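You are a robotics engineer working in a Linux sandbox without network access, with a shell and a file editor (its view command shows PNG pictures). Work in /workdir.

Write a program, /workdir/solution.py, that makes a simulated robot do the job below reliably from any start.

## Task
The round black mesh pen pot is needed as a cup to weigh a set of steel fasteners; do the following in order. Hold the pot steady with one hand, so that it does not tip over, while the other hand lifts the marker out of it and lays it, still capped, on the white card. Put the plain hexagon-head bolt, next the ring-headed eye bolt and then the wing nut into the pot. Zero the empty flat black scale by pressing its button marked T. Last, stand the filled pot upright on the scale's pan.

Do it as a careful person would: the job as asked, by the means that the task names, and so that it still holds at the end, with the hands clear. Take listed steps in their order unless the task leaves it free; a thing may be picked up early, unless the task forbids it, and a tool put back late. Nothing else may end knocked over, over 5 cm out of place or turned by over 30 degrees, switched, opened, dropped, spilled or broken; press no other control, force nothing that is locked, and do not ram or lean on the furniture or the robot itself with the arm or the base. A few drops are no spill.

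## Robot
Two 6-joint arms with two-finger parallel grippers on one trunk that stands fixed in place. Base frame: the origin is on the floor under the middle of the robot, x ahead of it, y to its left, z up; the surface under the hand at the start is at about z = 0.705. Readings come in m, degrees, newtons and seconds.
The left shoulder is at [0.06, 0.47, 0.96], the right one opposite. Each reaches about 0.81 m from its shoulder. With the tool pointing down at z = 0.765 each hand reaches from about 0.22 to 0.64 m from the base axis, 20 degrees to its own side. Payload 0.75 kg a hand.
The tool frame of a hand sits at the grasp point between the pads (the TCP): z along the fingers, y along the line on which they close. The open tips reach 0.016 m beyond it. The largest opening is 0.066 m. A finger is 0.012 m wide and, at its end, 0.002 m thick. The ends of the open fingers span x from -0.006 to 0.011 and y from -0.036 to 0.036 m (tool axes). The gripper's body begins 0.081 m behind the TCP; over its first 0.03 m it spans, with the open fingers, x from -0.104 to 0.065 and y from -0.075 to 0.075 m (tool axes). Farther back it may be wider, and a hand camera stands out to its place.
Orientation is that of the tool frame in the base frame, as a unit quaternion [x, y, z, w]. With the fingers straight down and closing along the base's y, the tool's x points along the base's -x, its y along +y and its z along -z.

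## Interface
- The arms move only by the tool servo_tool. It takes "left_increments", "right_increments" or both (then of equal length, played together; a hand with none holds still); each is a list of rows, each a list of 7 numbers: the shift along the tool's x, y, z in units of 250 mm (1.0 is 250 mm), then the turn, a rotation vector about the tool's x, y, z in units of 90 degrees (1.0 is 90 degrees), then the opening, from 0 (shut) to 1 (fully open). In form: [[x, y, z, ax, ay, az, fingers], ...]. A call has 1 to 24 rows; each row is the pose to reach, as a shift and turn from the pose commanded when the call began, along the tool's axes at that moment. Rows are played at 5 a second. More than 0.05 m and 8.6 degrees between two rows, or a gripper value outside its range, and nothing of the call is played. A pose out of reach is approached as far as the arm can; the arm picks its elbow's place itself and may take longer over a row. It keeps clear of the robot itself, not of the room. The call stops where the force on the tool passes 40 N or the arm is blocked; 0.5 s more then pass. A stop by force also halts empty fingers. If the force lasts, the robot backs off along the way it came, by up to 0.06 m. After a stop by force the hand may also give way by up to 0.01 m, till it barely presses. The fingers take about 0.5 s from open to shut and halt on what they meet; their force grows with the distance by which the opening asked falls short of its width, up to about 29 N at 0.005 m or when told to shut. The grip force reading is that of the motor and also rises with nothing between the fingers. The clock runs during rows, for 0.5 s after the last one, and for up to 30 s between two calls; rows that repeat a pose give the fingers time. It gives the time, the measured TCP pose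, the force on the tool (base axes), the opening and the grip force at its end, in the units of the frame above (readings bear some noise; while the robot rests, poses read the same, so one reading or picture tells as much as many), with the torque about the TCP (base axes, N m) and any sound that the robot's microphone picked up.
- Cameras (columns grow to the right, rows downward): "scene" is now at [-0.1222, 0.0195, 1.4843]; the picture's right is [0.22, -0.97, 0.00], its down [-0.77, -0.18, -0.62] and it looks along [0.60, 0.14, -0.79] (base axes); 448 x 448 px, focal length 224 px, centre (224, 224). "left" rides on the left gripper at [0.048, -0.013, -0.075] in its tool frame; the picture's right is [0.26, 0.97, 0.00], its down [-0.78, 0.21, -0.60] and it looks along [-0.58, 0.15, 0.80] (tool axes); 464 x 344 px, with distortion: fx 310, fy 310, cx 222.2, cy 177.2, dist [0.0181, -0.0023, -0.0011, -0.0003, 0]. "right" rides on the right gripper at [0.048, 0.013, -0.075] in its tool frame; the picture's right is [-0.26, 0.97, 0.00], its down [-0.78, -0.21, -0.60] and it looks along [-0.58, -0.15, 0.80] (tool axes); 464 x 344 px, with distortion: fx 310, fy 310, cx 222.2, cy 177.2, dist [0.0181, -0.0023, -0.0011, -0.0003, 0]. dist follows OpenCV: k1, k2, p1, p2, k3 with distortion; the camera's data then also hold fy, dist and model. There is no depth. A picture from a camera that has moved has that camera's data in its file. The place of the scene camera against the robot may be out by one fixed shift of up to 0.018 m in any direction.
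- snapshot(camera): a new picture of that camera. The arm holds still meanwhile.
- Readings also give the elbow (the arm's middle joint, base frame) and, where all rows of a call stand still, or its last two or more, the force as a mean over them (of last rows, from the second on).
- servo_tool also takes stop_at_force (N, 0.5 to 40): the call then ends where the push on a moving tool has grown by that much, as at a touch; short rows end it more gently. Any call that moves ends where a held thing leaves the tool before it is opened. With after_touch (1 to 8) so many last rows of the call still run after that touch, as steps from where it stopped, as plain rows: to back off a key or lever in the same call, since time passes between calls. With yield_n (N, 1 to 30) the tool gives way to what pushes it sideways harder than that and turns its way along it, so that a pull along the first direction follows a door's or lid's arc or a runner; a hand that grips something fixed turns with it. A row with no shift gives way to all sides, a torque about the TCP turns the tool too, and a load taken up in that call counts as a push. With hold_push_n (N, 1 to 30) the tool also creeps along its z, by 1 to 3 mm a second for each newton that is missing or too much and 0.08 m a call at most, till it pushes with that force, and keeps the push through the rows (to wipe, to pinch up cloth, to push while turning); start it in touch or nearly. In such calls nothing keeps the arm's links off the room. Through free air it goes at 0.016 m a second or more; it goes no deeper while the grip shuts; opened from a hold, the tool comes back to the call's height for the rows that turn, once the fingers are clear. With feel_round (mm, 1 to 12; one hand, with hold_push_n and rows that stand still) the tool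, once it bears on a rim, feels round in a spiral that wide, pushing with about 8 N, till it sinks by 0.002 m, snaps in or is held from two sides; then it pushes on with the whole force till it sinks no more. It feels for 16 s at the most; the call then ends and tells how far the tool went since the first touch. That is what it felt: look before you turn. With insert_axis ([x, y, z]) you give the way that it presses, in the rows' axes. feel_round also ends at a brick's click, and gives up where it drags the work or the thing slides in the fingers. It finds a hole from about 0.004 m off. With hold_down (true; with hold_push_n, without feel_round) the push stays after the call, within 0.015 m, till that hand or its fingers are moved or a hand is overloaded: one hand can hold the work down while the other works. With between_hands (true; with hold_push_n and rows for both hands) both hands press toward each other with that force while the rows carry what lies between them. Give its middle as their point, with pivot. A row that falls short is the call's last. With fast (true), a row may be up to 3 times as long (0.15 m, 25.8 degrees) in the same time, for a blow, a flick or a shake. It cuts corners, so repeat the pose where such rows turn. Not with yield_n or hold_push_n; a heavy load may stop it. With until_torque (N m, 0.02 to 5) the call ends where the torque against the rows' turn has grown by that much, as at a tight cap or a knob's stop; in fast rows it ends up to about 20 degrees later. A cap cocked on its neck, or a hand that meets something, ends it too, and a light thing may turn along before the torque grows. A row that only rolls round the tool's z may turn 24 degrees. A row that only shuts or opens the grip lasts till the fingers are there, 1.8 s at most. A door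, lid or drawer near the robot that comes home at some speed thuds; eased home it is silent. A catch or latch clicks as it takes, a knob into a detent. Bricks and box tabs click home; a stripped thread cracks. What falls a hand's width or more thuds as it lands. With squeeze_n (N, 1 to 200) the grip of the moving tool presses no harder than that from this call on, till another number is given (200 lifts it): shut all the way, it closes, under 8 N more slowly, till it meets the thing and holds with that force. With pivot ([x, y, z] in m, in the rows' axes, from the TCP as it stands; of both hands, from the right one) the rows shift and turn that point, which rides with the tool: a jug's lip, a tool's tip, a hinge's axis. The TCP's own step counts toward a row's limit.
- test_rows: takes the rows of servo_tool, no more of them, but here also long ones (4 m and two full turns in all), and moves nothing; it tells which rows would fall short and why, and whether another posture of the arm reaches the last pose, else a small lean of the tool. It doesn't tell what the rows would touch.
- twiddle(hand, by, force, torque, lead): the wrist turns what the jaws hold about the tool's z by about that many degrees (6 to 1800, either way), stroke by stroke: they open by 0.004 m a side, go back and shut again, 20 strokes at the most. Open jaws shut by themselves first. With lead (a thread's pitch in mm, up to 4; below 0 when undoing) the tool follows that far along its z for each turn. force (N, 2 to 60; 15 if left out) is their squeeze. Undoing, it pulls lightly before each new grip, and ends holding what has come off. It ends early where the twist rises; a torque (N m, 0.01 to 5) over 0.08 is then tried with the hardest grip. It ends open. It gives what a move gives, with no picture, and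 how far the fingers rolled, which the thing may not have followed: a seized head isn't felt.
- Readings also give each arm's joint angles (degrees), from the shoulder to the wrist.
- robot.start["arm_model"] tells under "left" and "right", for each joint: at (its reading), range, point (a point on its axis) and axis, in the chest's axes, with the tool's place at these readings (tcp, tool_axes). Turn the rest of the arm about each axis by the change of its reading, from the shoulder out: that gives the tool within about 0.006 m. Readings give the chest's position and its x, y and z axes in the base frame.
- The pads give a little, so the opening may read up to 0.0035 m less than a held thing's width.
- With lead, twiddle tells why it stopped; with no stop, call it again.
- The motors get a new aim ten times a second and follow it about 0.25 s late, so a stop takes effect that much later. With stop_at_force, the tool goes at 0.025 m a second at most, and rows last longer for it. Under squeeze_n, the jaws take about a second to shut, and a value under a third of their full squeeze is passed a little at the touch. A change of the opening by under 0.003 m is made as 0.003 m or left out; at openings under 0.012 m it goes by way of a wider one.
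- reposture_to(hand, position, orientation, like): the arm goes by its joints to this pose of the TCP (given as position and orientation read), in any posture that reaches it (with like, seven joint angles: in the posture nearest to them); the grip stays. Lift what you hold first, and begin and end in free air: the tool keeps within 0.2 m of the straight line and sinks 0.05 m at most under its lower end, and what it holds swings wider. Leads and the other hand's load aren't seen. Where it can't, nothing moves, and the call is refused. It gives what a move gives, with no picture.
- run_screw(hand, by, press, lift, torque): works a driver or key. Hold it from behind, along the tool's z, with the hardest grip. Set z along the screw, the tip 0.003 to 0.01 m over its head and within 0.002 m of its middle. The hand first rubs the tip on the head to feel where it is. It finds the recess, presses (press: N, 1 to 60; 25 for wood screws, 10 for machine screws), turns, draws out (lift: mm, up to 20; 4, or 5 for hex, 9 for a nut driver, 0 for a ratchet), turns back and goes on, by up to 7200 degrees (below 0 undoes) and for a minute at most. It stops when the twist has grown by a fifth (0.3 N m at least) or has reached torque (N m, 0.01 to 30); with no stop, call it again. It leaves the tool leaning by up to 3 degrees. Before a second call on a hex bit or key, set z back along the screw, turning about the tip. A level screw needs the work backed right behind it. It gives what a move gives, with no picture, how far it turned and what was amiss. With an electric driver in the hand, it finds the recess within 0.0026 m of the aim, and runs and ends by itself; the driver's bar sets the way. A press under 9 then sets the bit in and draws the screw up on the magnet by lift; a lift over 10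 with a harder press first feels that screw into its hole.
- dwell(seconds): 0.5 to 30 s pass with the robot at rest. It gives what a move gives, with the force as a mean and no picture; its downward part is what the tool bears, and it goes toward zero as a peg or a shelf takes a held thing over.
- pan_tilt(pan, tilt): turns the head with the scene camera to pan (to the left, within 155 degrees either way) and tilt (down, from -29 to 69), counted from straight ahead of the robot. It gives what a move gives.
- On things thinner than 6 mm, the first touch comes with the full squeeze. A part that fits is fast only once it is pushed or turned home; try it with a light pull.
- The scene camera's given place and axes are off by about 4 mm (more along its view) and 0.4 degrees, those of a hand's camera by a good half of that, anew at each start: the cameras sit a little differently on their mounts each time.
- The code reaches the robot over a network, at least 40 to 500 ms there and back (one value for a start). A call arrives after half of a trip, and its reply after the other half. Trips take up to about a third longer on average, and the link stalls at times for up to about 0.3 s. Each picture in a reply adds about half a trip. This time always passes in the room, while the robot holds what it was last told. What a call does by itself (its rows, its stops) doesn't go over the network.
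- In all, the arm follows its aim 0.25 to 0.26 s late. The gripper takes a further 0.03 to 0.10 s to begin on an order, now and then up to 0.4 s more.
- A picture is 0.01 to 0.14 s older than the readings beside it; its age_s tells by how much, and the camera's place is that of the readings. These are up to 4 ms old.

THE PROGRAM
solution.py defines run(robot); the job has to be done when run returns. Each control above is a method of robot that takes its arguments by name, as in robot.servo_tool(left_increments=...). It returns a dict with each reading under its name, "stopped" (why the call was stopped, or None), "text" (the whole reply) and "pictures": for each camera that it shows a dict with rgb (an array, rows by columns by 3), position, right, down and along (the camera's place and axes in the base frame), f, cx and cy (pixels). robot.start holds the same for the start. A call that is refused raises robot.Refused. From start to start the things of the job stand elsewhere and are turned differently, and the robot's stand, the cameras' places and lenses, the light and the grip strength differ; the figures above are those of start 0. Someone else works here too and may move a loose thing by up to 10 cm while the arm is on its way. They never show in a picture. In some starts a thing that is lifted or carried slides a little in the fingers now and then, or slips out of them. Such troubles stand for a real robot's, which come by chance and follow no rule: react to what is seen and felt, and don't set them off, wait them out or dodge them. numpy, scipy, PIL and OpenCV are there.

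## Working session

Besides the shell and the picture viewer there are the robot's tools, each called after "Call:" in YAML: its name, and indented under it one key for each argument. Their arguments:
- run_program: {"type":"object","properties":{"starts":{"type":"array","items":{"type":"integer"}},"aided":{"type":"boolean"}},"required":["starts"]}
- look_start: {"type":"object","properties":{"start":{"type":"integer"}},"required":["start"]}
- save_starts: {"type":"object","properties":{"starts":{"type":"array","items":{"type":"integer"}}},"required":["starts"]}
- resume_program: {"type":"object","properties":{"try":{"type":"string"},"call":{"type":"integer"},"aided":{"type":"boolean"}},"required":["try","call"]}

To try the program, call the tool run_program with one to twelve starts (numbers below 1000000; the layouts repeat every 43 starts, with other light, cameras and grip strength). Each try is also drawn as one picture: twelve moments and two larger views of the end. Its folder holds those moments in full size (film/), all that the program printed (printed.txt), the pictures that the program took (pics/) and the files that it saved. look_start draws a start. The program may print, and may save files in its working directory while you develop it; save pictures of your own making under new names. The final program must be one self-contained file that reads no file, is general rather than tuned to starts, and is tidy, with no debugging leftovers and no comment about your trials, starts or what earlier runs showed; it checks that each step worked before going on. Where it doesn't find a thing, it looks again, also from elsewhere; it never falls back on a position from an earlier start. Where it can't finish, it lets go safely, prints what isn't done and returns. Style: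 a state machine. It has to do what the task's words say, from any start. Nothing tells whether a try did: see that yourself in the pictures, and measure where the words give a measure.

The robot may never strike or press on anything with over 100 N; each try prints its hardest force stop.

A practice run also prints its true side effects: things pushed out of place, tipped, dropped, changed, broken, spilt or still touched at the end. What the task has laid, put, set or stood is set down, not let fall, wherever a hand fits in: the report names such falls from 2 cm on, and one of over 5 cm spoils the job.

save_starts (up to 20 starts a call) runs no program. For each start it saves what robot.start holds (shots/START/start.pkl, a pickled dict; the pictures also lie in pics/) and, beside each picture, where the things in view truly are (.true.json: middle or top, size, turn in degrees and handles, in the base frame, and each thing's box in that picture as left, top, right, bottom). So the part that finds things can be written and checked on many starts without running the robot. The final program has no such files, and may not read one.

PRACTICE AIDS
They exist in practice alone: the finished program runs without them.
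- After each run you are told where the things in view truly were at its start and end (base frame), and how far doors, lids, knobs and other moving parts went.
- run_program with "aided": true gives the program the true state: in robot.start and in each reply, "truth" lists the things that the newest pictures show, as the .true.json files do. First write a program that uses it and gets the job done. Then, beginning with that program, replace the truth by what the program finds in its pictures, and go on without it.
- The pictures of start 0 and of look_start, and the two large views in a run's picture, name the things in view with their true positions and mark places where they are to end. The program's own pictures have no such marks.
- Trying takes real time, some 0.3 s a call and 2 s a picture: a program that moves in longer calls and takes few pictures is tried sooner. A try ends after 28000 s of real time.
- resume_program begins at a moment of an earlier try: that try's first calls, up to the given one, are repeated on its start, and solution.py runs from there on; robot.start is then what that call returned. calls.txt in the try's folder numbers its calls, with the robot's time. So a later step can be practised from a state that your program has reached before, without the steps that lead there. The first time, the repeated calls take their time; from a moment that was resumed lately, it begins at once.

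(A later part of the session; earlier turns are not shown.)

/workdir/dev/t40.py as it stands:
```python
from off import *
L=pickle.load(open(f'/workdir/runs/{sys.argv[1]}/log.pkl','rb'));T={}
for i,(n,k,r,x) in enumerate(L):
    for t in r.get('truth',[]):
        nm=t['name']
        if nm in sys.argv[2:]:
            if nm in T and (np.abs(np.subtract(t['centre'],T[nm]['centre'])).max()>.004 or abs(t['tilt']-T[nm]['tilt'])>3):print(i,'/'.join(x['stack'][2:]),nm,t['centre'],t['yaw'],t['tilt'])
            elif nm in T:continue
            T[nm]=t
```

```bash
cd /workdir; cat parts/p8_*
```

```text
# ---------------------------------------------------------------------------------------------
# The job
# ---------------------------------------------------------------------------------------------

State = Enum("State", "SURVEY FIND_MARKER HOLD_POT TAKE_MARKER PICK_MARKER LAY_MARKER CHECK_MARKER END_MARKER "
                      "FIND_FASTENER PICK_FASTENER MOVE_POT INSERT_FASTENER CHECK_FASTENER ZERO_SCALE WEIGH_POT "
                      "CHECK_POT DONE")
# The state that follows a setback; where none is named the same state is tried again.
AFTER_SETBACK = {State.HOLD_POT: State.FIND_MARKER, State.TAKE_MARKER: State.FIND_MARKER,
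                 State.PICK_MARKER: State.FIND_MARKER, State.CHECK_MARKER: State.FIND_MARKER,
                 State.PICK_FASTENER: State.FIND_FASTENER, State.CHECK_FASTENER: State.FIND_FASTENER,
                 State.MOVE_POT: State.FIND_FASTENER, State.WEIGH_POT: State.CHECK_POT}
STEPS = {"marker": "the marker is not on the card", "bolt": "the bolt is not in the pot",
         "eye bolt": "the eye bolt is not in the pot", "wing nut": "the wing nut is not in the pot",
         "scale": "the scale is not zeroed", "pot": "the pot is not on the scale"}
SURVEY_LOOKS = 7    # with each hand
MOST_SETBACKS = 8   # in one step
CAP_WITH_RIM = 0.0204   # the opening from which the fingers have caught the pot's rim along with the cap
AWKWARD = 9.0       # the cost of a fastener's plan from which the pot is rather moved first

Fetch = namedtuple("Fetch", "cost grip")


class Job(Worker):
    """The state machine. Each state is the method of its name, which gives the next state."""

    def __init__(self, robot):
        super().__init__(robot)
        self.refused = robot.Refused
        self.steps = list(STEPS)   # what is still to do
        self.setbacks = Counter()
        self.sightings, self.survey_views = [], []
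        self.lost_at = {}          # where things have slipped out of a hand
        self.carry = None          # a planned move of the pot
        self.pot_moves = Counter()
        self.covered = 0.0         # the share of the pot's floor that was covered after the last fastener

    def run(self):
        state = State.SURVEY
        while state != State.DONE and self.setbacks[self.steps[0]] <= MOST_SETBACKS:
            try:
                state = getattr(self, state.name.lower())()
            except (Setback, self.refused) as setback:
                print(f"{state.name}: {setback}")
                self.setbacks[self.steps[0]] += 1
                self.carefully(self.recover)
                state = AFTER_SETBACK.get(state, state)
        self.leave()
        print("Not done: " + "; ".join(STEPS[step] for step in self.steps) if self.steps else "The job is done.")

    def finish_step(self):
        self.steps.pop(0)
        self.alarms.clear()

    def carefully(self, action, arms=None):
        """Do something with each arm, twice if the first try fails."""
        for arm in arms or self.arms.values():
            for _ in range(2):
                try:
                    action(arm)
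                    break
                except (Setback, self.refused) as setback:
                    print(setback)

    def recover(self, arm):
        """After a setback: notice what has slipped, stand a lifted pot back, and return to free air."""
        if arm.held:
            arm.set_fingers(0)
        if arm.held and not arm.fits(arm.held):
            self.lost_at[arm.held] = arm.pose[0]
            self.bench.doubt(arm.pose[0], 0.2)
            self.doubted |= {arm.held} & {"pot"}
            arm.way_out = arm.way_out or (arm.pose[0] + 0.03 * UP, arm.pose[1])
            arm.release(0.02)
        if arm.held != "pot":
            arm.rise()
        elif len(arm.load) or self.setbacks["marker"] % 3 == 0 and not self.holding("marker"):
            self.put_back(arm)

    def leave(self):
        for name in (*FASTENERS, "marker", "pot"):
            if arm := self.holding(name):
                self.carefully(self.put_back, [arm])
        self.carefully(self.park)

    # Calibration

    def survey(self):
        """Let both hands look at the scale, the pot and the card in many postures, and calibrate by that."""
        for arm in self.arms.values():
            self.park(arm)
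        self.body.call("pan_tilt", pan=(0, 12, -12)[self.setbacks["marker"] % 3], tilt=50)
        scene = self.body.look("scene")
        self.sightings += [s for name in CONVINCING if (s := sight(scene, name))]
        rough = {name: outline_guesses(scene, name)[0] for name in ("scale", "pot")}
        rough.update({s.thing.name: s.thing for s in self.sightings if s.view is scene})
        self.survey_views.append(scene)
        marks = {side: FingerMarks(self.survey_with(arm, rough)) for side, arm in self.arms.items()}
        things, kept = calibrate(self.body.cameras, self.sightings, marks)
        if not {"scale", "pot"} <= set(things) or min(sum(s.view.camera.name == side for s in kept) for side in SIDES) < 6:
            raise Setback("too little was seen to calibrate the arms")
        for camera in self.body.cameras.values():
            camera.calibrated = True
        self.things.update(things)
        views = [s.view for s in kept if s.thing.name == "pot"]
        self.bench.marker = marker_in_pot(views, things["pot"])
        for view in self.survey_views:
            self.bench.take_in(view)
        return State.HOLD_POT if self.bench.marker.score >= STANDING_SCORE else State.FIND_MARKER

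    def survey_with(self, arm, rough):
        views = []
        arm.order = FULL_OPENING
        used = [view.q for view in self.survey_views if view.camera is arm.camera]
        for k in range(3 * SURVEY_LOOKS):
            if len(views) == SURVEY_LOOKS:
                break
            target = list(rough.values())[k % len(rough)].p
            try:
                plan = plan_survey_look(arm, self.space(arm), target, used + [view.q for view in views])
                self.go(arm, plan.p, plan.R)
            except NoWay:
                continue
            views.append(self.body.look(arm.side))
            for name in CONVINCING:
                if sighting := sight(views[-1], name, rough.get(name), 0.12):
                    self.sightings.append(sighting)
                    rough.setdefault(name, sighting.thing)
        if not views:
            raise Setback(f"the {arm.side} hand cannot look at the things")
        self.survey_views += views
        return views

    # The marker

    def find_marker(self):
        if self.holding("marker"):
            return State.LAY_MARKER
        if "marker" not in self.lost_at or not self.search_marker(self.lost_at["marker"], 3):
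            if not self.bench.potted:
                marker = marker_in_pot(self.study_marker(None), self.things["pot"])
                self.bench.marker = marker if marker.score >= STANDING_SCORE else None
            if self.bench.marker:
                return State.TAKE_MARKER if self.holding("pot") else State.HOLD_POT
            if not self.search_marker(self.lost_at.get("marker", self.things["pot"].p), 14):
                raise Setback("the marker cannot be found")
        self.locate("card")
        return State.END_MARKER if self.marker_on_card() else State.PICK_MARKER

    def marker_on_card(self):
        """Just after laying it, its middle has to be well inside the card's edges."""
        card, marker = self.things["card"], self.things["marker"]
        margin = (0.01, 0.004) if self.bench.potted else (0.03, 0.014)
        return np.all(np.abs((marker.p - card.p) @ card.axes)[:2] < np.subtract(CARD_HALF, margin))

    def takings(self, arm):
        return plan_takings(self.space(arm, "marker"), self.space(arm, "marker", "table"), self.bench.marker,
                            self.known("card"))

    def hold_pot(self):
        plan = cheapest(lambda arm: plan_hold(self.space(arm, "pot"), self.things["pot"], self.bench.marker,
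                                              self.takings(self.body.other(arm))), self.arms.values())
        self.pinch(plan, (GENTLE_SQUEEZE, 2 * GENTLE_SQUEEZE))
        return State.TAKE_MARKER

    def take_marker(self):
        holder = self.holding("pot")
        arm = self.body.other(holder)
        views, pot = self.study_marker([arm]), self.things["pot"]
        planned = self.bench.marker = marker_in_pot(views, pot)
        try:
            takings = self.takings(arm)
            cost = costs_beside(takings, holder.obstacles())
            best = self.space(arm).best(takings.p, takings.R, cost, "take the marker beside the other hand")
        except NoWay:
            self.park(arm)
            self.put_back(holder)
            raise
        (before, at, _, lifted, laid), R = best.p, best.R[0]
        arm.order = MARKER_OPENING
        self.go(arm, before, R)
        arm.slide(before, R)
        marker = self.bench.marker = marker_in_pot(views + [self.body.look(arm.side)], pot)
        shift = marker.point(MARKER_HOLD) - planned.point(MARKER_HOLD)
        if marker.score < STANDING_SCORE or np.linalg.norm(shift) > 0.012:
            raise Setback("the marker is not where it was")
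        arm.way_out = before, R
        for higher in (0.0, 0.004):
            arm.slide(at + shift + higher * marker.axis, R, speed=0.01, within=0.002)
            arm.grip("marker", (GENTLE_SQUEEZE, FULL_SQUEEZE))
            if higher or arm.width < CAP_WITH_RIM:
                break
            arm.release(MARKER_OPENING - arm.width)
        holder.check_hold()
        arm.load, arm.rest = held_marker(marker, *arm.pose), (laid, best.R[-1])
        arm.way_out, self.bench.marker = (lifted + shift, R), None
        arm.slide(*arm.way_out, speed=0.01, within=0.008)
        arm.way_out = None
        arm.check_hold()
        return State.LAY_MARKER

    def pick_marker(self):
        marker, card = self.things["marker"], self.known("card")

        def fetch(grip):
            space = self.space(self.arms[grip.side], "marker", "table")
            laying = space.best(*laying_poses(space, card, held_points(marker, grip.p, grip.R)), "reach the card")
            return Fetch(grip.cost + laying.cost, grip)

        self.lost_at["marker"] = marker.p
        self.pick(cheapest(fetch, self.grips(marker)).grip, marker)
        return State.LAY_MARKER

    def lay_marker(self):
        if not (arm := self.holding("marker")):
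            return State.FIND_MARKER
        space = self.space(arm, "table")
        p, R, cost = laying_poses(space, self.known("card", [arm]), arm.load)
        plan = space.best(p, R, cost + 0.2 * travel(inverse(arm.side, p, R), arm.q), "reach the card")
        arm.rest = plan.p, plan.R
        self.approach(plan, 0.05)
        arm.check_hold()
        self.set_down(arm, plan.p + self.confirm(arm, "card"), plan.R)
        self.lost_at["marker"] = self.things["card"].p
        return State.CHECK_MARKER

    def check_marker(self):
        view = self.look_at(self.things["card"].p, "card")
        marker = self.things["marker"] = marker_lying(view, self.things["card"].p)
        if not self.update(view, "card"):
            self.locate("card")
        if marker.score < LYING_SCORE or not self.marker_on_card():
            del self.things["marker"]
            raise Setback("the marker is not seen on the card")
        self.bench.take_in(view)
        return State.END_MARKER

    def end_marker(self):
        if holder := self.holding("pot"):
            self.park(self.body.other(holder))
            self.put_back(holder)
        self.finish_step()
        return State.FIND_FASTENER if self.steps else State.DONE

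    # The fasteners

    def grips(self, thing):
        """The few best ways in which the free hands can take a thing from the table."""
        plans = [plan._replace(cost=plan.cost + 3 * self.misses[thing.name, arm.side])
                 for arm in self.free_arms(thing.p) for plan in grip_plans(self.space(arm, thing.name, "table"), thing)]
        return sorted(plans, key=lambda plan: plan.cost)[:5]

    def plan_fetch(self, thing):
        """The grip with which a fastener is best brought into the pot."""
        def fetch(grip):
            insertion = plan_insertion(self.space(self.arms[grip.side], thing.name, "pot"), self.things["pot"],
                                       held_points(thing, grip.p, grip.R), GRIPS[thing.name].thickness)
            return Fetch(grip.cost + insertion.cost, grip)

        return cheapest(fetch, self.grips(thing))

    def plan_carry_to(self, goal):
        return cheapest(lambda arm: plan_carry(self.space(arm, "pot"), self.things["pot"], goal), self.arms.values())

    def plan_making_room(self, thing):
        """The move of the pot after which a fastener is fetched best; its cost is that of both."""
        pot = self.things["pot"]

        def move(goal):
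            carry = self.plan_carry_to(goal)
            self.things["pot"] = Thing("pot", carry.foot, 0.0)
            try:
                return carry._replace(cost=3.0 + 0.3 * carry.cost + self.plan_fetch(thing).cost)
            finally:
                self.things["pot"] = pot

        return cheapest(move, self.bench.places_for_pot())

    def find_fastener(self):
        name = self.steps[0]
        if self.holding(name):
            return State.INSERT_FASTENER
        pot, lost_at = self.known("pot"), self.lost_at.get(name)
        over_pot = lost_at is not None and level_distance(lost_at, pot.p) < 0.07 and lost_at[2] > TABLE + 0.05
        if over_pot and self.pot_has_gained(name):
            return self.count_in(name)
        found, glimpses = self.search(name, pot.p, 0.25) if lost_at is None else self.search(name, lost_at, 0.12)
        if not (found := found or self.bench.agreed_place(glimpses)):
            raise Setback(f"the {name} cannot be found")
        self.things[name] = found
        return State.PICK_FASTENER

    def pick_fastener(self):
        thing = self.things[self.steps[0]]
        plans = []
        for planner in (self.plan_fetch, self.plan_making_room)[:1 if self.pot_moves[thing.name] > 1 else 2]:
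            with suppress(NoWay):
                plans += [planner(thing)] if not plans or plans[0].cost > AWKWARD else []
        if not plans:
            raise Setback(f"neither hand can bring the {thing.name} to the pot")
        plan = min(plans, key=lambda plan: plan.cost)
        if isinstance(plan, Carry):
            self.carry = plan
            return State.MOVE_POT
        self.lost_at[thing.name] = thing.p
        self.pick(plan.grip, thing)
        return State.INSERT_FASTENER

    def move_pot(self):
        self.carry_pot(self.carry)
        self.pot_moves[self.steps[0]] += 1
        return State.FIND_FASTENER

    def insert_fastener(self):
        if not (arm := self.holding(self.steps[0])):
            return State.FIND_FASTENER
        pot = self.known("pot")
        plan = plan_insertion(self.space(arm, "pot"), pot, arm.load, arm.width)
        hover = pot.p[2] + POT_HEIGHT + 0.02 - place(plan.p, plan.R, arm.points())[:, 2].min()
        self.approach(plan, hover, above=(hover + 0.025) * UP)
        arm.check_hold()
        p = plan.p + self.confirm(arm, "pot")
        arm.slide(p + (hover - 0.012) * UP, plan.R, within=0.002)
        arm.slide(p, plan.R, speed=0.008)
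        last_look = Sighting(self.body.look("scene"), pot)
        if last_look.in_sight >= 8 and last_look.support < 0:
            self.raise_alarm("pot")
        arm.check_hold()
        arm.release(letting_go(arm.load, arm.width) - arm.width)
        arm.rise()
        return State.CHECK_FASTENER

    def check_fastener(self):
        """A fastener that was let go in the pot may be hidden by the others; then it must not lie round it."""
        name = self.steps[0]
        if not self.pot_has_gained(name):
            self.bench.doubt(self.things["pot"].p, 0.18)
            self.search(name, self.things["pot"].p, 0.1, 6)
            if name in self.things:
                raise Setback(f"the {name} lies beside the pot")
        return self.count_in(name)

    def pot_has_gained(self, name):
        """Whether more of the pot's floor is covered than before, and the fastener is not seen on the table."""
        sighting = self.locate("pot")
        covered = covered_floor(sighting.view, sighting.thing)
        gained = covered is not None and covered > self.covered + 0.035 and name not in self.things
        self.covered = covered if gained else self.covered
        return gained

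    def count_in(self, name):
        self.bench.potted.append(name)
        self.finish_step()
        return State.FIND_FASTENER if self.steps[0] in FASTENERS else State.ZERO_SCALE

    # The scale

    def zero_scale(self):
        scale = self.locate("scale").thing
        plan = cheapest(lambda arm: plan_press(self.space(arm, "scale"), scale), self.arms.values())
        arm = self.approach(plan, 0.04, 0.0)
        p = plan.p + self.confirm(arm, "scale", BUTTON_AT)
        self.body.sounds.clear()
        arm.lower(p, plan.R, until="click")
        for _ in range(6):
            if not self.body.heard("click"):
                arm.push_down(0.0015)
        arm.push_down(0.003)
        arm.rise()
        if not self.body.heard("click"):
            raise Setback("the button did not click")
        self.finish_step()
        return State.WEIGH_POT

    def weigh_pot(self):
        if self.things["pot"].p[2] == TABLE:
            self.locate("pot")
        pan = self.known("scale").point(*PAN_AT, SCALE_HEIGHT)
        try:
            carry = self.plan_carry_to(pan)
        except NoWay:
            self.carry_pot(cheapest(self.plan_carry_to, self.bench.places_for_pot()))
            raise
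        self.carry_pot(carry, "scale")
        return State.CHECK_POT

    def check_pot(self):
        shunned = []
        for _ in range(2):
            view = self.look_at(self.known("scale").p, "scale", shunned=shunned)
            self.update(view, "scale")
            scale = self.things["scale"]
            pan = scale.point(*PAN_AT, SCALE_HEIGHT)
            pot = pot_on_scale(view, pan)
            if pot.score >= RIM_SCORE and np.all(np.abs((pot.p - scale.p) @ scale.axes)[:2] < SCALE_HALF):
                self.things["pot"] = pot
                break
            shunned.append(unit(view.pose()[0] - pan))
        else:
            self.things["pot"] = Thing("pot", self.things["pot"].p, 0.0)
        if self.things["pot"] is not pot or np.linalg.norm(pot.p - pan) > 0.035:
            self.setbacks["pot"] += 1
            return State.WEIGH_POT
        self.finish_step()
        self.steps.append("marker")   # it has to be on the card still
        return State.CHECK_MARKER


def run(robot):
    Job(robot).run()
```

```bash
cd /workdir; for s in 125 126 128 129 131 134; do echo "== $s"; cat runs/019_start$s/printed.txt | head -40; ls runs/019_start$s | head -20 | tr '\n' ' '; done; cat dev/drop.py; cat dev/harness.py; cat dev/off.py; cat dev/pics.py; cat dev/lg.py
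```

```text
== 125
LAY_MARKER: dropped marker at [0.29 0.01 0.97]
PICK_FASTENER: dropped bolt at [ 0.28 -0.16  0.77]
PICK_FASTENER: dropped eye bolt at [ 0.41 -0.07  0.74]
PICK_FASTENER: dropped wing nut at [0.57 0.12 0.78]
FIND_FASTENER: the wing nut cannot be found
FIND_FASTENER: the wing nut cannot be found
FIND_FASTENER: the wing nut cannot be found
FIND_FASTENER: the wing nut cannot be found
FIND_FASTENER: the wing nut cannot be found
FIND_FASTENER: the wing nut cannot be found
FIND_FASTENER: the wing nut cannot be found
FIND_FASTENER: the wing nut cannot be found
Not done: the wing nut is not in the pot; the scale is not zeroed; the pot is not on the scale
calls 547 pics 199 cpu 143 moves 0
calls.txt film film.png log.pkl pics printed.txt solution.py == 126
LAY_MARKER: dropped marker at [ 0.49 -0.12  0.92]
PICK_FASTENER: dropped bolt at [ 0.54 -0.13  0.77]
PICK_FASTENER: dropped eye bolt at [ 0.56 -0.19  0.78]
PICK_FASTENER: the eye bolt is not seen in its place
PICK_FASTENER: dropped wing nut at [0.64 0.18 0.73]
WEIGH_POT: dropped pot at [0.38 0.17 0.85]
WEIGH_POT: the pot is not seen in its place
WEIGH_POT: the pot cannot be found
The job is done.
calls 381 pics 96 cpu 61 moves 0
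calls.txt film film.png log.pkl pics printed.txt solution.py == 128
LAY_MARKER: dropped marker at [ 0.36 -0.03  0.92]
FIND_MARKER: the card cannot be found
FIND_MARKER: the card cannot be found
FIND_MARKER: the card cannot be found
FIND_MARKER: the card cannot be found
FIND_MARKER: the card cannot be found
FIND_MARKER: the card cannot be found
FIND_MARKER: the card cannot be found
PICK_FASTENER: dropped bolt at [ 0.61 -0.21  0.74]
PICK_FASTENER: the bolt is not seen in its place
PICK_FASTENER: the bolt is not seen in its place
PICK_FASTENER: dropped eye bolt at [ 0.46 -0.16  0.77]
PICK_FASTENER: dropped wing nut at [0.62 0.2  0.73]
WEIGH_POT: dropped pot at [0.43 0.14 0.85]
The job is done.
calls 548 pics 155 cpu 101 moves 0
calls.txt film film.png log.pkl pics printed.txt solution.py == 129
LAY_MARKER: dropped marker at [0.34 0.02 0.97]
PICK_MARKER: the marker is not seen in its place
PICK_FASTENER: dropped bolt at [ 0.32 -0.2   0.8 ]
PICK_FASTENER: the right hand met something over the bolt
PICK_FASTENER: the right arm has stopped: stopped in row 9 (right hand): the held thing left the tool; the commanded pose is now the measured one
PICK_FASTENER: dropped eye bolt at [ 0.37 -0.09  0.74]
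PICK_FASTENER: the left arm has stopped: stopped in row 7 (left hand): the held thing left the tool; the commanded pose is now the measured one
PICK_FASTENER: the wing nut is not seen in its place
PICK_FASTENER: dropped wing nut at [0.56 0.12 0.77]
FIND_FASTENER: the wing nut cannot be found
WEIGH_POT: dropped pot at [0.46 0.16 0.85]
The job is done.
calls 509 pics 117 cpu 112 moves 0
calls.txt film film.png log.pkl pics printed.txt solution.py == 131
LAY_MARKER: dropped marker at [ 0.44 -0.08  0.94]
FIND_MARKER: the marker cannot be found
FIND_MARKER: the marker cannot be found
PICK_FASTENER: dropped bolt at [ 0.35 -0.34  0.77]
PICK_FASTENER: dropped eye bolt at [ 0.56 -0.21  0.73]
PICK_FASTENER: the wing nut is not seen in its place
MOVE_POT: dropped pot at [ 0.39 -0.05  0.85]
PICK_FASTENER: dropped wing nut at [ 0.63 -0.12  0.73]
The job is done.
calls 448 pics 107 cpu 136 moves 0
calls.txt film film.png log.pkl pics printed.txt solution.py == 134
LAY_MARKER: dropped marker at [0.28 0.07 0.81]
PICK_FASTENER: dropped bolt at [ 0.28 -0.29  0.76]
PICK_FASTENER: dropped eye bolt at [ 0.45 -0.15  0.76]
PICK_FASTENER: the right hand did not get hold of the wing nut
PICK_FASTENER: dropped wing nut at [ 0.63 -0.12  0.76]
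PICK_FASTENER: neither hand can bring the wing nut to the pot
PICK_FASTENER: neither hand can bring the wing nut to the pot
PICK_FASTENER: neither hand can bring the wing nut to the pot
PICK_FASTENER: neither hand can bring the wing nut to the pot
PICK_FASTENER: neither hand can bring the wing nut to the pot
PICK_FASTENER: neither hand can bring the wing nut to the pot
PICK_FASTENER: neither hand can bring the wing nut to the pot
Not done: the wing nut is not in the pot; the scale is not zeroed; the pot is not on the scale
calls 248 pics 57 cpu 100 moves 0
calls.txt film film.png log.pkl pics printed.txt solution.py # dev hook: the fingers open by mistake once while each thing is carried
_rng=np.random.default_rng();_play=Arm.play;_dropped=set()
def _faulty(self,path,speed,*a,**k):
    fr=sys._getframe(1);st=[]
    while fr:st.append(fr.f_code.co_name);fr=fr.f_back
    way=np.linalg.norm(forward(self.side,path[-1])[0]-self.pose[0])
    if self.held and self.held not in _dropped and len(self.load) and way>.08 and 'take_marker' not in st and self.held in DROP:
        _dropped.add(self.held);u=_rng.uniform(.15,.9);path=[self.q+self.lead]+list(path);n=u*(len(path)-1);i=int(n)
        _play(self,path[1:i+1]+[path[i]+(n-i)*(path[i+1]-path[i])],speed)
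        self.order=self.width+.015;_play(self,[self.q+self.lead],.01);self.order=0
        raise Setback(f'dropped {self.held} at {np.round(self.pose[0],2)}')
    return _play(self,path,speed,*a,**k)
DROP=('marker','bolt','eye bolt','wing nut','pot')
Arm.play=_faulty
import pickle, sys, traceback, time
np.set_printoptions(precision=3,suppress=True,linewidth=200)
LOG=[];JOB=[]
class Tap:
    def __init__(s,r):s.r=r;s.start=r.start;s.Refused=r.Refused;s.truth={};LOG.append(('start',{},r.start,None));s.note(r.start)
    def note(s,r):
        for t in r.get('truth',[]):s.truth[t['name']]=t
    def __getattr__(s,n):
        f=getattr(s.r,n)
        def g(**k):
            r=f(**k);s.note(r);fr=sys._getframe(1);st=[]
            while fr:st.append(fr.f_code.co_name);fr=fr.f_back
            j=JOB[0];b=j.body;m=j.bench.marker
            LOG.append((n,k,r,dict(stack=st[1:st.index('run')],errors={c:(v.errors.copy(),v.calibrated) for c,v in b.cameras.items()},
                things={n:(t.p.copy(),t.yaw,t.score) for n,t in j.things.items()},marker=m and (m.top,m.axis,m.score),step=j.steps[:1],
                arms={n:(a.held,a.load.copy()) for n,a in b.arms.items()})))
            return r
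        return g
def run(robot):
    t0=time.process_time();tap=Tap(robot);j=Job(tap);JOB.append(j)
    try:j.run()
    except Exception:print(traceback.format_exc()[-1200:])
    pickle.dump(LOG,open('log.pkl','wb'))
    print('calls',len(LOG),'pics',sum(l[0]=='snapshot' for l in LOG),'cpu',round(time.process_time()-t0),'moves',sum(j.pot_moves.values()))
"""offline helpers: load the parts as a module, rebuild Views from logs"""
import glob,pickle,types,sys,numpy as np,cv2,json
np.set_printoptions(precision=3,suppress=True,linewidth=200)
S=types.ModuleType('S')
import linecache
for f in sorted(glob.glob('/workdir/parts/p*.py')):exec(compile(open(f).read(),f,'exec'),S.__dict__)
class FakeRobot:
    def __init__(s,start):s.start=start
def start_views(n):
    d=pickle.load(open(f'/workdir/shots/{n}/start.pkl','rb'));b=S.Body(FakeRobot(d));T={}
    for c in['scene','left','right']:
        for t in json.load(open(f'/workdir/shots/{n}/pics/000_{c}.true.json'))['things']:T.setdefault(t['name'],t)
    return b,{c:S.View(b.cameras[c],d['pictures'][c],b.arms) for c in b.cameras},T
NAMES={'scale':'parts scale','card':'test card','pot':'pen pot','bolt':'bolt','eye bolt':'eye bolt','wing nut':'wing nut'}
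def tyaw(name,t):return np.radians(t['yaw']+(90 if name=='scale' else 0))
def load(run,final=True):
    """-> body, list of (call index, View, truth so far, stack), truth"""
    L=pickle.load(open(f'/workdir/runs/{run}/log.pkl','rb'));b=S.Body(FakeRobot(L[0][2]));T={};out=[]
    E=[l[3]['errors'] for l in L if l[3] and l[3]['errors']]
    for i,(n,k,r,x) in enumerate(L):
        for t in r.get('truth',[]):T[t['name']]=t
        b.readings.update(r)
        if n=='snapshot':
            e=E[-1] if final else x['errors']
            for c,v in b.cameras.items():v.errors,v.calibrated=e[c]
            v=S.View(b.cameras[k['camera']],r['pictures'][k['camera']],b.arms);v.i=i;v.T=dict(T);v.stack=x['stack'];v.armq={s:(a.q,a.width) for s,a in b.arms.items()};out.append(v)
    return b,out,T
def true_thing(name,T):t=T[NAMES[name]];return S.Thing(name,t['centre'],tyaw(name,t))
DATA=['008_start12']+['009_start%d'%n for n in(1,2,17,24,27,28,37,42)]
def job_at(run,at):
    """a Job rebuilt as it was just before call `at`+1 (clutter from the pictures so far)"""
    L=pickle.load(open(f'/workdir/runs/{run}/log.pkl','rb'));r=FakeRobot(L[0][2]);r.Refused=KeyError;j=S.Job(r);b=j.body;V=[]
    for c,v in b.cameras.items():v.errors,v.calibrated=L[-1][3]['errors'][c]
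    for i,(n,k,r,x) in enumerate(L[:at+1]):
        b.readings.update(r)
        if x:
            for s,a in b.arms.items():a.held,a.load=x['arms'][s]
        if n=='snapshot':V.append(S.View(b.cameras[k['camera']],r['pictures'][k['camera']],b.arms))
    x=L[min(at+1,len(L)-1)][3]
    j.things.update({n:S.Thing(n,t[0],t[1],t[2],t[0][2]) for n,t in x['things'].items()});j.bench.marker=x['marker'] and S.Marker(*x['marker'])
    for s,a in b.arms.items():a.held,a.load=x['arms'][s];a.command=a.read_pose();a.order=0 if a.held else a.width
    for v in V:j.bench.clutter.carve(v)
    j.bench.clutter.settle([S.DECK]+[j.bench.obstacle(n) for n in('pot','scale') if n in j.things]);j.views=V
    return j
"""contact sheet of logged pictures with the program's belief drawn in: pics.py run ncols scale i i i ..."""
from off import *
def views(run):
    L=pickle.load(open(f'/workdir/runs/{run}/log.pkl','rb'));b=S.Body(FakeRobot(L[0][2]));T={};out={}
    for i,(n,k,r,x) in enumerate(L):
        for t in r.get('truth',[]):T[t['name']]=t
        b.readings.update(r)
        if n=='snapshot':
            for c,v in b.cameras.items():v.errors,v.calibrated=L[-1][3]['errors'][c]
            for s,a in b.arms.items():a.held,a.load=x['arms'][s]
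            v=S.View(b.cameras[k['camera']],r['pictures'][k['camera']],b.arms);v.i=i;v.T=dict(T);v.x=x;v.stack=x['stack']
            v.things={n:S.Thing(n,t[0],t[1],t[2],t[0][2]) for n,t in x['things'].items()};v.marker=x['marker'] and S.Marker(*x['marker'])
            v.arms={s:(a.pose,a.width,a.held,a.load) for s,a in b.arms.items()};out[i]=v
    return out
def paint(v,gamma=.7,marks=True):
    im=((v.rgb/255.)**gamma*255).astype(np.uint8)[...,::-1].copy()
    def dots(P,col):
        p,R=v.pose()
        for u in v.project(P[(P-p)@R[:,2]>.01]):
            if np.abs(u).max()<999:cv2.circle(im,tuple(np.round(u*4).astype(int)),3,col,-1,cv2.LINE_AA,2)
    if marks:
        for n,t in v.things.items():
            dots(S.place(t.p,t.axes,np.vstack(S.SHAPES[n] if n in S.SHAPES else [o['points'] for o in S.OUTLINES[n]])),(0,0,255))
        if v.marker:dots(v.marker.corners(),(0,255,0))
        for pose,w,h,load in v.arms.values():
            if len(load):dots(S.place(*pose,load),(255,128,0))
    if im.shape[0]!=344:im=im[50:394];im=np.pad(im,((0,0),(8,8),(0,0)))
    cv2.putText(im,'%d %s %s'%(v.i,v.camera.name[0],v.stack[-1]),(5,16),0,.55,(0,255,255),1,cv2.LINE_AA)
    return im
def sheet(ims,n,k,f='/workdir/dev/s.png'):
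    ims=[cv2.resize(i,None,fx=k,fy=k,interpolation=cv2.INTER_AREA if k<1 else cv2.INTER_CUBIC) for i in ims]
    while len(ims)%n:ims.append(ims[0]*0)
    cv2.imwrite(f,np.vstack([np.hstack(ims[i:i+n]) for i in range(0,len(ims),n)]))
if __name__=='__main__':
    V=views(sys.argv[1]);sheet([paint(V[int(i)]) for i in sys.argv[4:]],int(sys.argv[2]),float(sys.argv[3]))
"""summary of a run's log: python3 lg.py run [from to]"""
import pickle,sys,itertools,numpy as np
L=pickle.load(open(f'/workdir/runs/{sys.argv[1]}/log.pkl','rb'))
np.set_printoptions(precision=4,suppress=True,linewidth=200)
if len(sys.argv)<3:
    for k,g in itertools.groupby(list(enumerate(L))[1:],lambda x:x[1][3]['stack'][-1]):
        g=list(g);print(k,g[0][0],'-',g[-1][0],'pics',[i for i,l in g if l[0]=='snapshot'],[(i,l[2]['stopped'][:50]) for i,l in g if l[2].get('stopped')] or '',[(i,x) for i,l in g for x in l[2]['text'].splitlines() if x.startswith('heard')] or '')
else:
    for i in range(int(sys.argv[2]),int(sys.argv[3])+1):
        n,k,r,x=L[i];s='left' if 'left_increments' in k else 'right'
        if n=='servo_tool':print(i,'/'.join(x['stack'][2:5]),s[0],len(k[s+'_increments']),np.array(r[s+'_position']),'F',r[s+'_ft_force'],'w',r[s+'_width'],r['stopped'] or '')
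        else:print(i,n,k,'/'.join(x['stack'][2:4]))
```

```bash
cd /workdir/dev; python3 lg.py 019_start125 | cut -c1-260; python3 t40.py 019_start125 "wing nut" | tail -8; python3 t40.py 019_start129 "wing nut" | tail -8; python3 t40.py 019_start134 "wing nut" | tail -8; cat t15.py t21.py
```

```text
survey 1 - 38 pics [4, 6, 8, 10, 12, 15, 17, 19, 22, 25, 28, 31, 33, 36, 38]  
hold_pot 39 - 50 pics [44]  
take_marker 51 - 62 pics [52, 54, 57]  
lay_marker 63 - 64 pics []  [(64, 'heard: thud')]
carefully 65 - 68 pics []  
find_marker 69 - 78 pics [70, 72, 74, 76, 78]  
pick_marker 79 - 89 pics [82]  
lay_marker 90 - 105 pics [94]  
check_marker 106 - 107 pics [107]  
end_marker 108 - 111 pics []  
find_fastener 112 - 117 pics [113, 117]  
pick_fastener 118 - 129 pics [121]  
carefully 130 - 132 pics []  
find_fastener 133 - 136 pics [134, 136]  
pick_fastener 137 - 148 pics [140]  
insert_fastener 149 - 157 pics [152, 155]  
check_fastener 158 - 160 pics [160]  
find_fastener 161 - 163 pics [163]  
pick_fastener 164 - 174 pics [166]  
carefully 175 - 177 pics []  
find_fastener 178 - 181 pics [179, 181]  
pick_fastener 182 - 192 pics [184]  
insert_fastener 193 - 202 pics [196, 197, 200]  
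check_fastener 203 - 223 pics [206, 207, 209, 211, 214, 217, 219, 221, 223]  
find_fastener 224 - 225 pics [225]  
pick_fastener 226 - 237 pics [229]  
carefully 238 - 240 pics []  
find_fastener 241 - 545 pics [242, 244, 246, 248, 250, 252, 254, 256, 258, 261, 263, 265, 267, 269, 271, 273, 275, 277, 279, 281, 283, 285, 287, 289, 291, 293, 295, 297, 299, 302, 305, 307, 309, 311, 313, 315, 317, 319, 321, 323, 325, 327, 329, 331, 333, 335, 
leave 546 - 546 pics []  
235 set_fingers/grip/pick/pick_fastener wing nut [0.567, 0.114, 0.715] -85.0 9
236 slide/rise/pick/pick_fastener wing nut [0.567, 0.114, 0.773] -85.0 8
237 slide/rise/pick/pick_fastener wing nut [0.612, 0.171, 0.711] -137.0 90
487 slide/carry_pot/weigh_pot wing nut [0.425, 0.107, 0.754] -101.0 84
488 slide/carry_pot/weigh_pot wing nut [0.428, 0.104, 0.764] -101.0 83
489 slide/carry_pot/weigh_pot wing nut [0.422, 0.262, 0.769] -101.0 83
491 slide/lower/set_down/carry_pot/weigh_pot wing nut [0.425, 0.264, 0.754] -101.0 82
493 slide/lower/set_down/carry_pot/weigh_pot wing nut [0.421, 0.265, 0.748] -101.0 83
494 slide/lower/set_down/carry_pot/weigh_pot wing nut [0.419, 0.266, 0.744] -101.0 84
496 slide/lower/set_down/carry_pot/weigh_pot wing nut [0.424, 0.262, 0.739] -101.0 82
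500 lower/set_down/carry_pot/weigh_pot wing nut [0.419, 0.265, 0.736] -101.0 84
201 set_fingers/grip/pick/pick_fastener wing nut [0.638, -0.106, 0.715] -99.0 0
218 set_fingers/grip/pick/pick_fastener wing nut [0.642, -0.105, 0.715] -109.0 7
219 slide/rise/pick/pick_fastener wing nut [0.636, -0.107, 0.749] -113.0 14
220 slide/rise/pick/pick_fastener wing nut [0.726, -0.144, 0.71] -112.0 114
from off import *
run=sys.argv[1]
L=pickle.load(open(f'/workdir/runs/{run}/log.pkl','rb'));T={};last={}
for i,(n,k,r,x) in enumerate(L):
    for t in r.get('truth',[]):
        if 'centre' not in t:continue
        if t['name'] in [NAMES.get(a,a) for a in sys.argv] and t['name'] in T and np.abs(np.subtract(t['centre'],T[t['name']]['centre'])).max()>.002 and 'true' in sys.argv:print('   ',i,'TRUE moved',t['name'],t['centre'],t.get('yaw'))
        T[t['name']]=t
    if not x:continue
    for name,(p,yaw,sc) in x['things'].items():
        if name in last and np.allclose(last[name],p):continue
        last[name]=p
        t=T.get(NAMES.get(name,name))
        if t and (len(sys.argv)<3 or name in sys.argv[2:]):print(i,name,'est',p[:2],'%.0f'%(yaw/S.DEG),'sc %.2f'%sc,'true',t['centre'],t['yaw'],'err',(p[:2]-t['centre'][:2])*1e3)
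print(list(T))
from pics import *
V=views(sys.argv[1]);ims=[]
for i in map(int,sys.argv[2:]):
    v=V[i];b=S.Bench();b.things=v.things;b.marker=v.marker
    o=S.Oddness(v,S.Grid(*S.WORK_AREA,.001),b.hidden(v))
    print(i,[(t.name,t.p[:2],round(float(t.score),2),t.whole) for t in o.fasteners()])
    p,R=v.pose();c=p+R[:,2]*(S.TABLE-p[2])/R[2,2];k=((c[:2]-o.grid.low)/.001).astype(int)
    im=np.dstack([o.odd,o.valid*.3+o.odd*.7,o.glints*1.])
    im=np.pad(im,((200,200),(200,200),(0,0)))[k[0]+200-86:k[0]+200+86,k[1]+200-116:k[1]+200+116]
    ims+=[paint(v,marks=False),cv2.resize((im*255).astype(np.uint8),(464,344))]
sheet(ims,4,.75)
```

```bash
cd /workdir/dev; python3 t21.py 019_start125 242 244 246 248 250 252
```

```text
242 [('wing nut', array([0.617, 0.169]), 0.61, np.True_)]
244 [('bolt', array([0.626, 0.185]), 0.7, np.True_)]
246 [('wing nut', array([0.623, 0.174]), 0.59, np.True_)]
248 [('wing nut', array([0.625, 0.187]), 0.66, np.False_)]
250 [('bolt', array([0.597, 0.168]), 0.64, np.True_)]
252 []
```

View /workdir/dev/s.png

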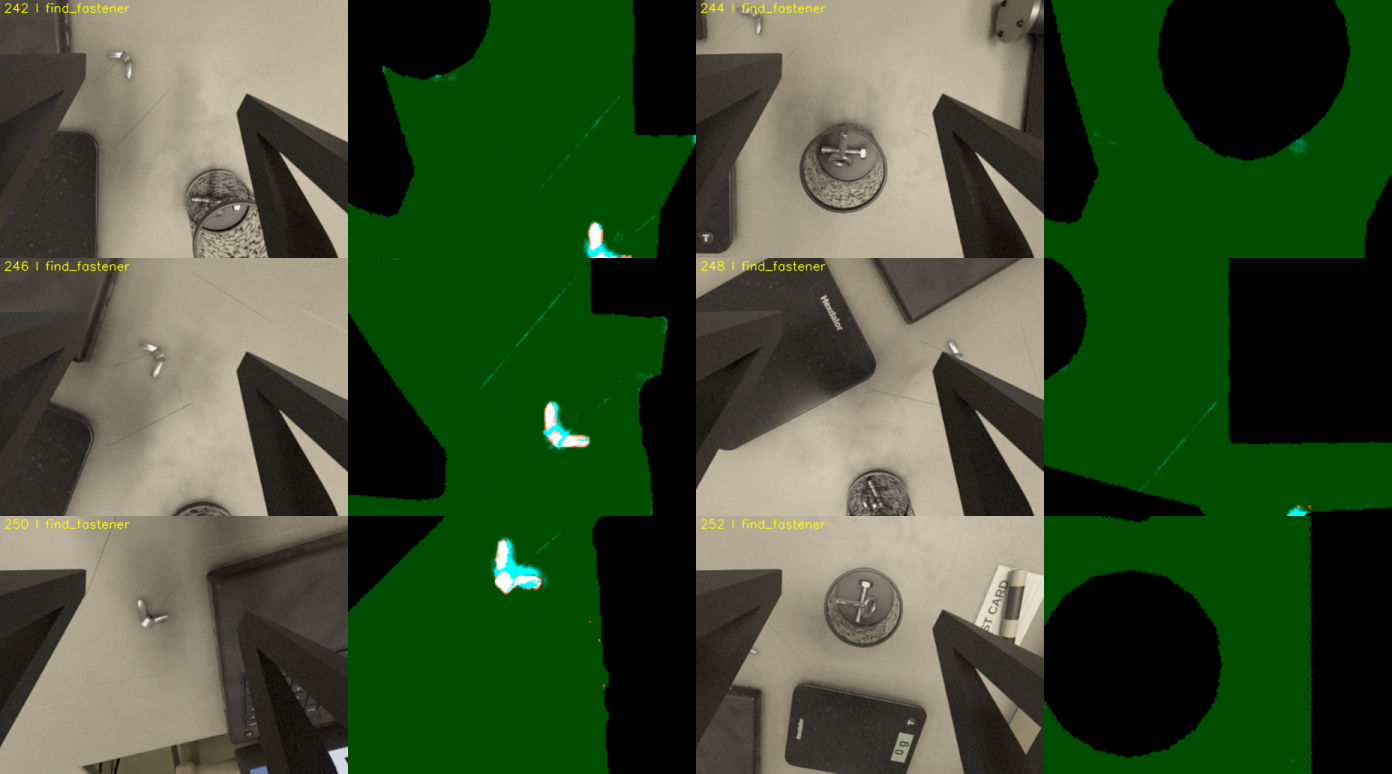

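```bash
cd /workdir/dev; python3 lg.py 019_start128 | cut -c1-230 | head -32;  python3 lg.py 019_start131 | cut -c1-330 | head -16; python3 lg.py 019_start126 | cut -c1-230 | tail -14; python3 t40.py 019_start128 marker "test card" | tail; python3 t40.py 019_start131 marker | tail -5; python3 t40.py 019_start126 "pen pot" | tail -12
```

```text
survey 1 - 42 pics [4, 6, 9, 12, 15, 18, 21, 23, 26, 29, 33, 35, 38, 40, 42]  
hold_pot 43 - 55 pics [47]  
take_marker 56 - 70 pics [57, 60, 64]  
lay_marker 71 - 73 pics []  [(73, 'heard: thud')]
carefully 74 - 77 pics []  
find_marker 78 - 96 pics [79, 81, 83, 84, 86, 88, 90, 91, 93, 94, 96]  
carefully 97 - 97 pics []  
find_marker 98 - 116 pics [99, 101, 103, 104, 106, 108, 110, 111, 113, 114, 116]  
carefully 117 - 119 pics []  
find_marker 120 - 243 pics [122, 125, 128, 129, 131, 133, 135, 136, 138, 139, 141, 143, 146, 149, 150, 152, 154, 156, 157, 159, 160, 162, 164, 167, 170, 171, 173, 175, 177, 178, 180, 181, 183, 185, 188, 191, 192, 194, 196, 198, 19
pick_marker 244 - 256 pics [247, 248]  
lay_marker 257 - 270 pics [260]  
check_marker 271 - 272 pics [272]  
find_fastener 273 - 278 pics [275, 278]  
pick_fastener 279 - 295 pics [282]  
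carefully 296 - 298 pics []  
find_fastener 299 - 302 pics [300, 302]  
pick_fastener 303 - 306 pics [306]  
carefully 307 - 307 pics []  
find_fastener 308 - 309 pics [309]  
pick_fastener 310 - 312 pics [312]  
carefully 313 - 313 pics []  
find_fastener 314 - 315 pics [315]  
pick_fastener 316 - 330 pics [318]  
insert_fastener 331 - 348 pics [337, 346]  
check_fastener 349 - 351 pics [351]  
find_fastener 352 - 354 pics [354]  
pick_fastener 355 - 369 pics [359]  
carefully 370 - 372 pics []  
find_fastener 373 - 376 pics [374, 376]  
pick_fastener 377 - 388 pics [379]  
insert_fastener 389 - 403 pics [393, 401]  
survey 1 - 39 pics [4, 6, 8, 11, 13, 16, 19, 21, 24, 27, 29, 32, 34, 36, 39]  
hold_pot 40 - 49 pics [42]  
take_marker 50 - 61 pics [52, 54, 57]  
lay_marker 62 - 63 pics []  [(63, 'heard: thud')]
carefully 64 - 67 pics []  
find_marker 68 - 107 pics [69, 71, 73, 75, 77, 79, 81, 83, 85, 87, 89, 91, 93, 95, 97, 99, 101, 105, 107]  
carefully 108 - 108 pics []  
find_marker 109 - 147 pics [110, 112, 114, 116, 118, 120, 122, 124, 126, 128, 130, 132, 134, 136, 138, 140, 142, 144, 147]  
carefully 148 - 150 pics []  
find_marker 151 - 164 pics [154, 156, 159, 162, 164]  
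hold_pot 165 - 175 pics [169]  
take_marker 176 - 189 pics [177, 179, 183]  
lay_marker 190 - 206 pics [193]  
check_marker 207 - 208 pics [208]  
end_marker 209 - 212 pics []  
find_fastener 213 - 216 pics [214, 216]  
check_fastener 260 - 261 pics [261]  
zero_scale 262 - 272 pics [263, 266]  [(270, 'heard: click')]
weigh_pot 273 - 287 pics [274, 279]  
carefully 288 - 290 pics []  
check_pot 291 - 294 pics [292, 294]  
weigh_pot 295 - 313 pics [296, 297, 299, 301, 303, 304, 306, 307, 309, 312, 313]  
carefully 314 - 314 pics []  
check_pot 315 - 318 pics [316, 318]  
weigh_pot 319 - 333 pics [320, 321, 323, 325, 327, 328, 330, 331, 333]  
check_pot 334 - 337 pics [335, 337]  
weigh_pot 338 - 374 pics [339, 340, 342, 344, 346, 347, 349, 352, 353, 364]  
check_pot 375 - 376 pics [376]  
check_marker 377 - 379 pics [379]  
leave 380 - 380 pics []  
68 set_fingers/grip/take_marker marker [0.483, 0.066, 0.768] -101.0 26
70 slide/take_marker marker [0.47, 0.031, 0.882] -101.0 26
71 swing/route/go/approach/lay_marker marker [0.424, -0.01, 0.918] -114.0 95
73 swing/route/go/approach/lay_marker marker [0.427, 0.011, 0.716] 101.0 90
256 slide/rise/pick/pick_marker marker [0.427, 0.01, 0.783] 101.0 90
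257 swing/route/go/approach/lay_marker marker [0.407, -0.032, 0.784] 121.0 89
258 slide/approach/lay_marker marker [0.412, -0.027, 0.769] 120.0 91
261 slide/lower/set_down/lay_marker marker [0.41, -0.035, 0.724] 121.0 89
262 slide/lower/set_down/lay_marker marker [0.41, -0.031, 0.725] 121.0 89
264 slide/lower/set_down/lay_marker marker [0.41, -0.031, 0.716] 121.0 90
192 slide/approach/lay_marker marker [0.275, -0.16, 0.757] 8.0 81
194 slide/lower/set_down/lay_marker marker [0.278, -0.16, 0.724] 9.0 82
198 slide/lower/set_down/lay_marker marker [0.276, -0.161, 0.72] 7.0 87
204 set_fingers/release/set_down/lay_marker marker [0.285, -0.157, 0.723] 2.0 96
205 slide/set_down/lay_marker marker [0.277, -0.16, 0.716] 12.0 90
286 slide/carry_pot/weigh_pot pen pot [0.414, 0.151, 0.809] -36.0 3
287 slide/carry_pot/weigh_pot pen pot [0.425, 0.141, 0.762] -36.0 14
356 set_fingers/grip/pinch/carry_pot/weigh_pot pen pot [0.419, 0.151, 0.764] -50.0 16
360 slide/carry_pot/weigh_pot pen pot [0.42, 0.157, 0.785] -57.0 8
361 slide/carry_pot/weigh_pot pen pot [0.422, 0.152, 0.797] -56.0 6
362 slide/carry_pot/weigh_pot pen pot [0.326, 0.222, 0.806] -57.0 5
363 slide/carry_pot/weigh_pot pen pot [0.323, 0.224, 0.8] -57.0 6
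365 slide/lower/set_down/carry_pot/weigh_pot pen pot [0.32, 0.225, 0.786] -57.0 6
366 slide/lower/set_down/carry_pot/weigh_pot pen pot [0.32, 0.226, 0.782] -57.0 7
367 slide/lower/set_down/carry_pot/weigh_pot pen pot [0.319, 0.226, 0.777] -57.0 7
369 slide/lower/set_down/carry_pot/weigh_pot pen pot [0.323, 0.223, 0.776] -57.0 6
372 set_fingers/release/set_down/carry_pot/weigh_pot pen pot [0.322, 0.227, 0.772] -58.0 0
```

```bash
cd /workdir/dev; python3 pics.py 019_start128 4 .75 79 81 83 86 88 90 93 306; cp s.png s1.png; python3 pics.py 019_start131 4 .75 69 71 73 75 77 79 81 83 85 154 156 159; cp s.png s2.png; python3 t40.py 019_start131 marker | head -12
```

```text
52 study_marker/take_marker marker [0.499, -0.095, 0.77] -175.0 25
61 slide/take_marker marker [0.476, -0.096, 0.89] 173.0 26
63 swing/route/go/approach/lay_marker marker [0.507, -0.103, 0.777] -146.0 1
86 swing/route/go/look_at/search_marker/find_marker marker [0.507, -0.102, 0.781] -143.0 1
149 set_fingers/release/put_back/recover/carefully marker [0.488, -0.098, 0.768] -139.0 25
174 set_fingers/grip/pinch/hold_pot marker [0.499, -0.101, 0.766] -138.0 31
189 slide/take_marker marker [0.464, -0.096, 0.883] -139.0 29
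190 swing/route/go/approach/lay_marker marker [0.306, -0.119, 0.825] -5.0 76
191 swing/route/go/approach/lay_marker marker [0.275, -0.161, 0.796] 8.0 82
192 slide/approach/lay_marker marker [0.275, -0.16, 0.757] 8.0 81
194 slide/lower/set_down/lay_marker marker [0.278, -0.16, 0.724] 9.0 82
198 slide/lower/set_down/lay_marker marker [0.276, -0.161, 0.72] 7.0 87
```

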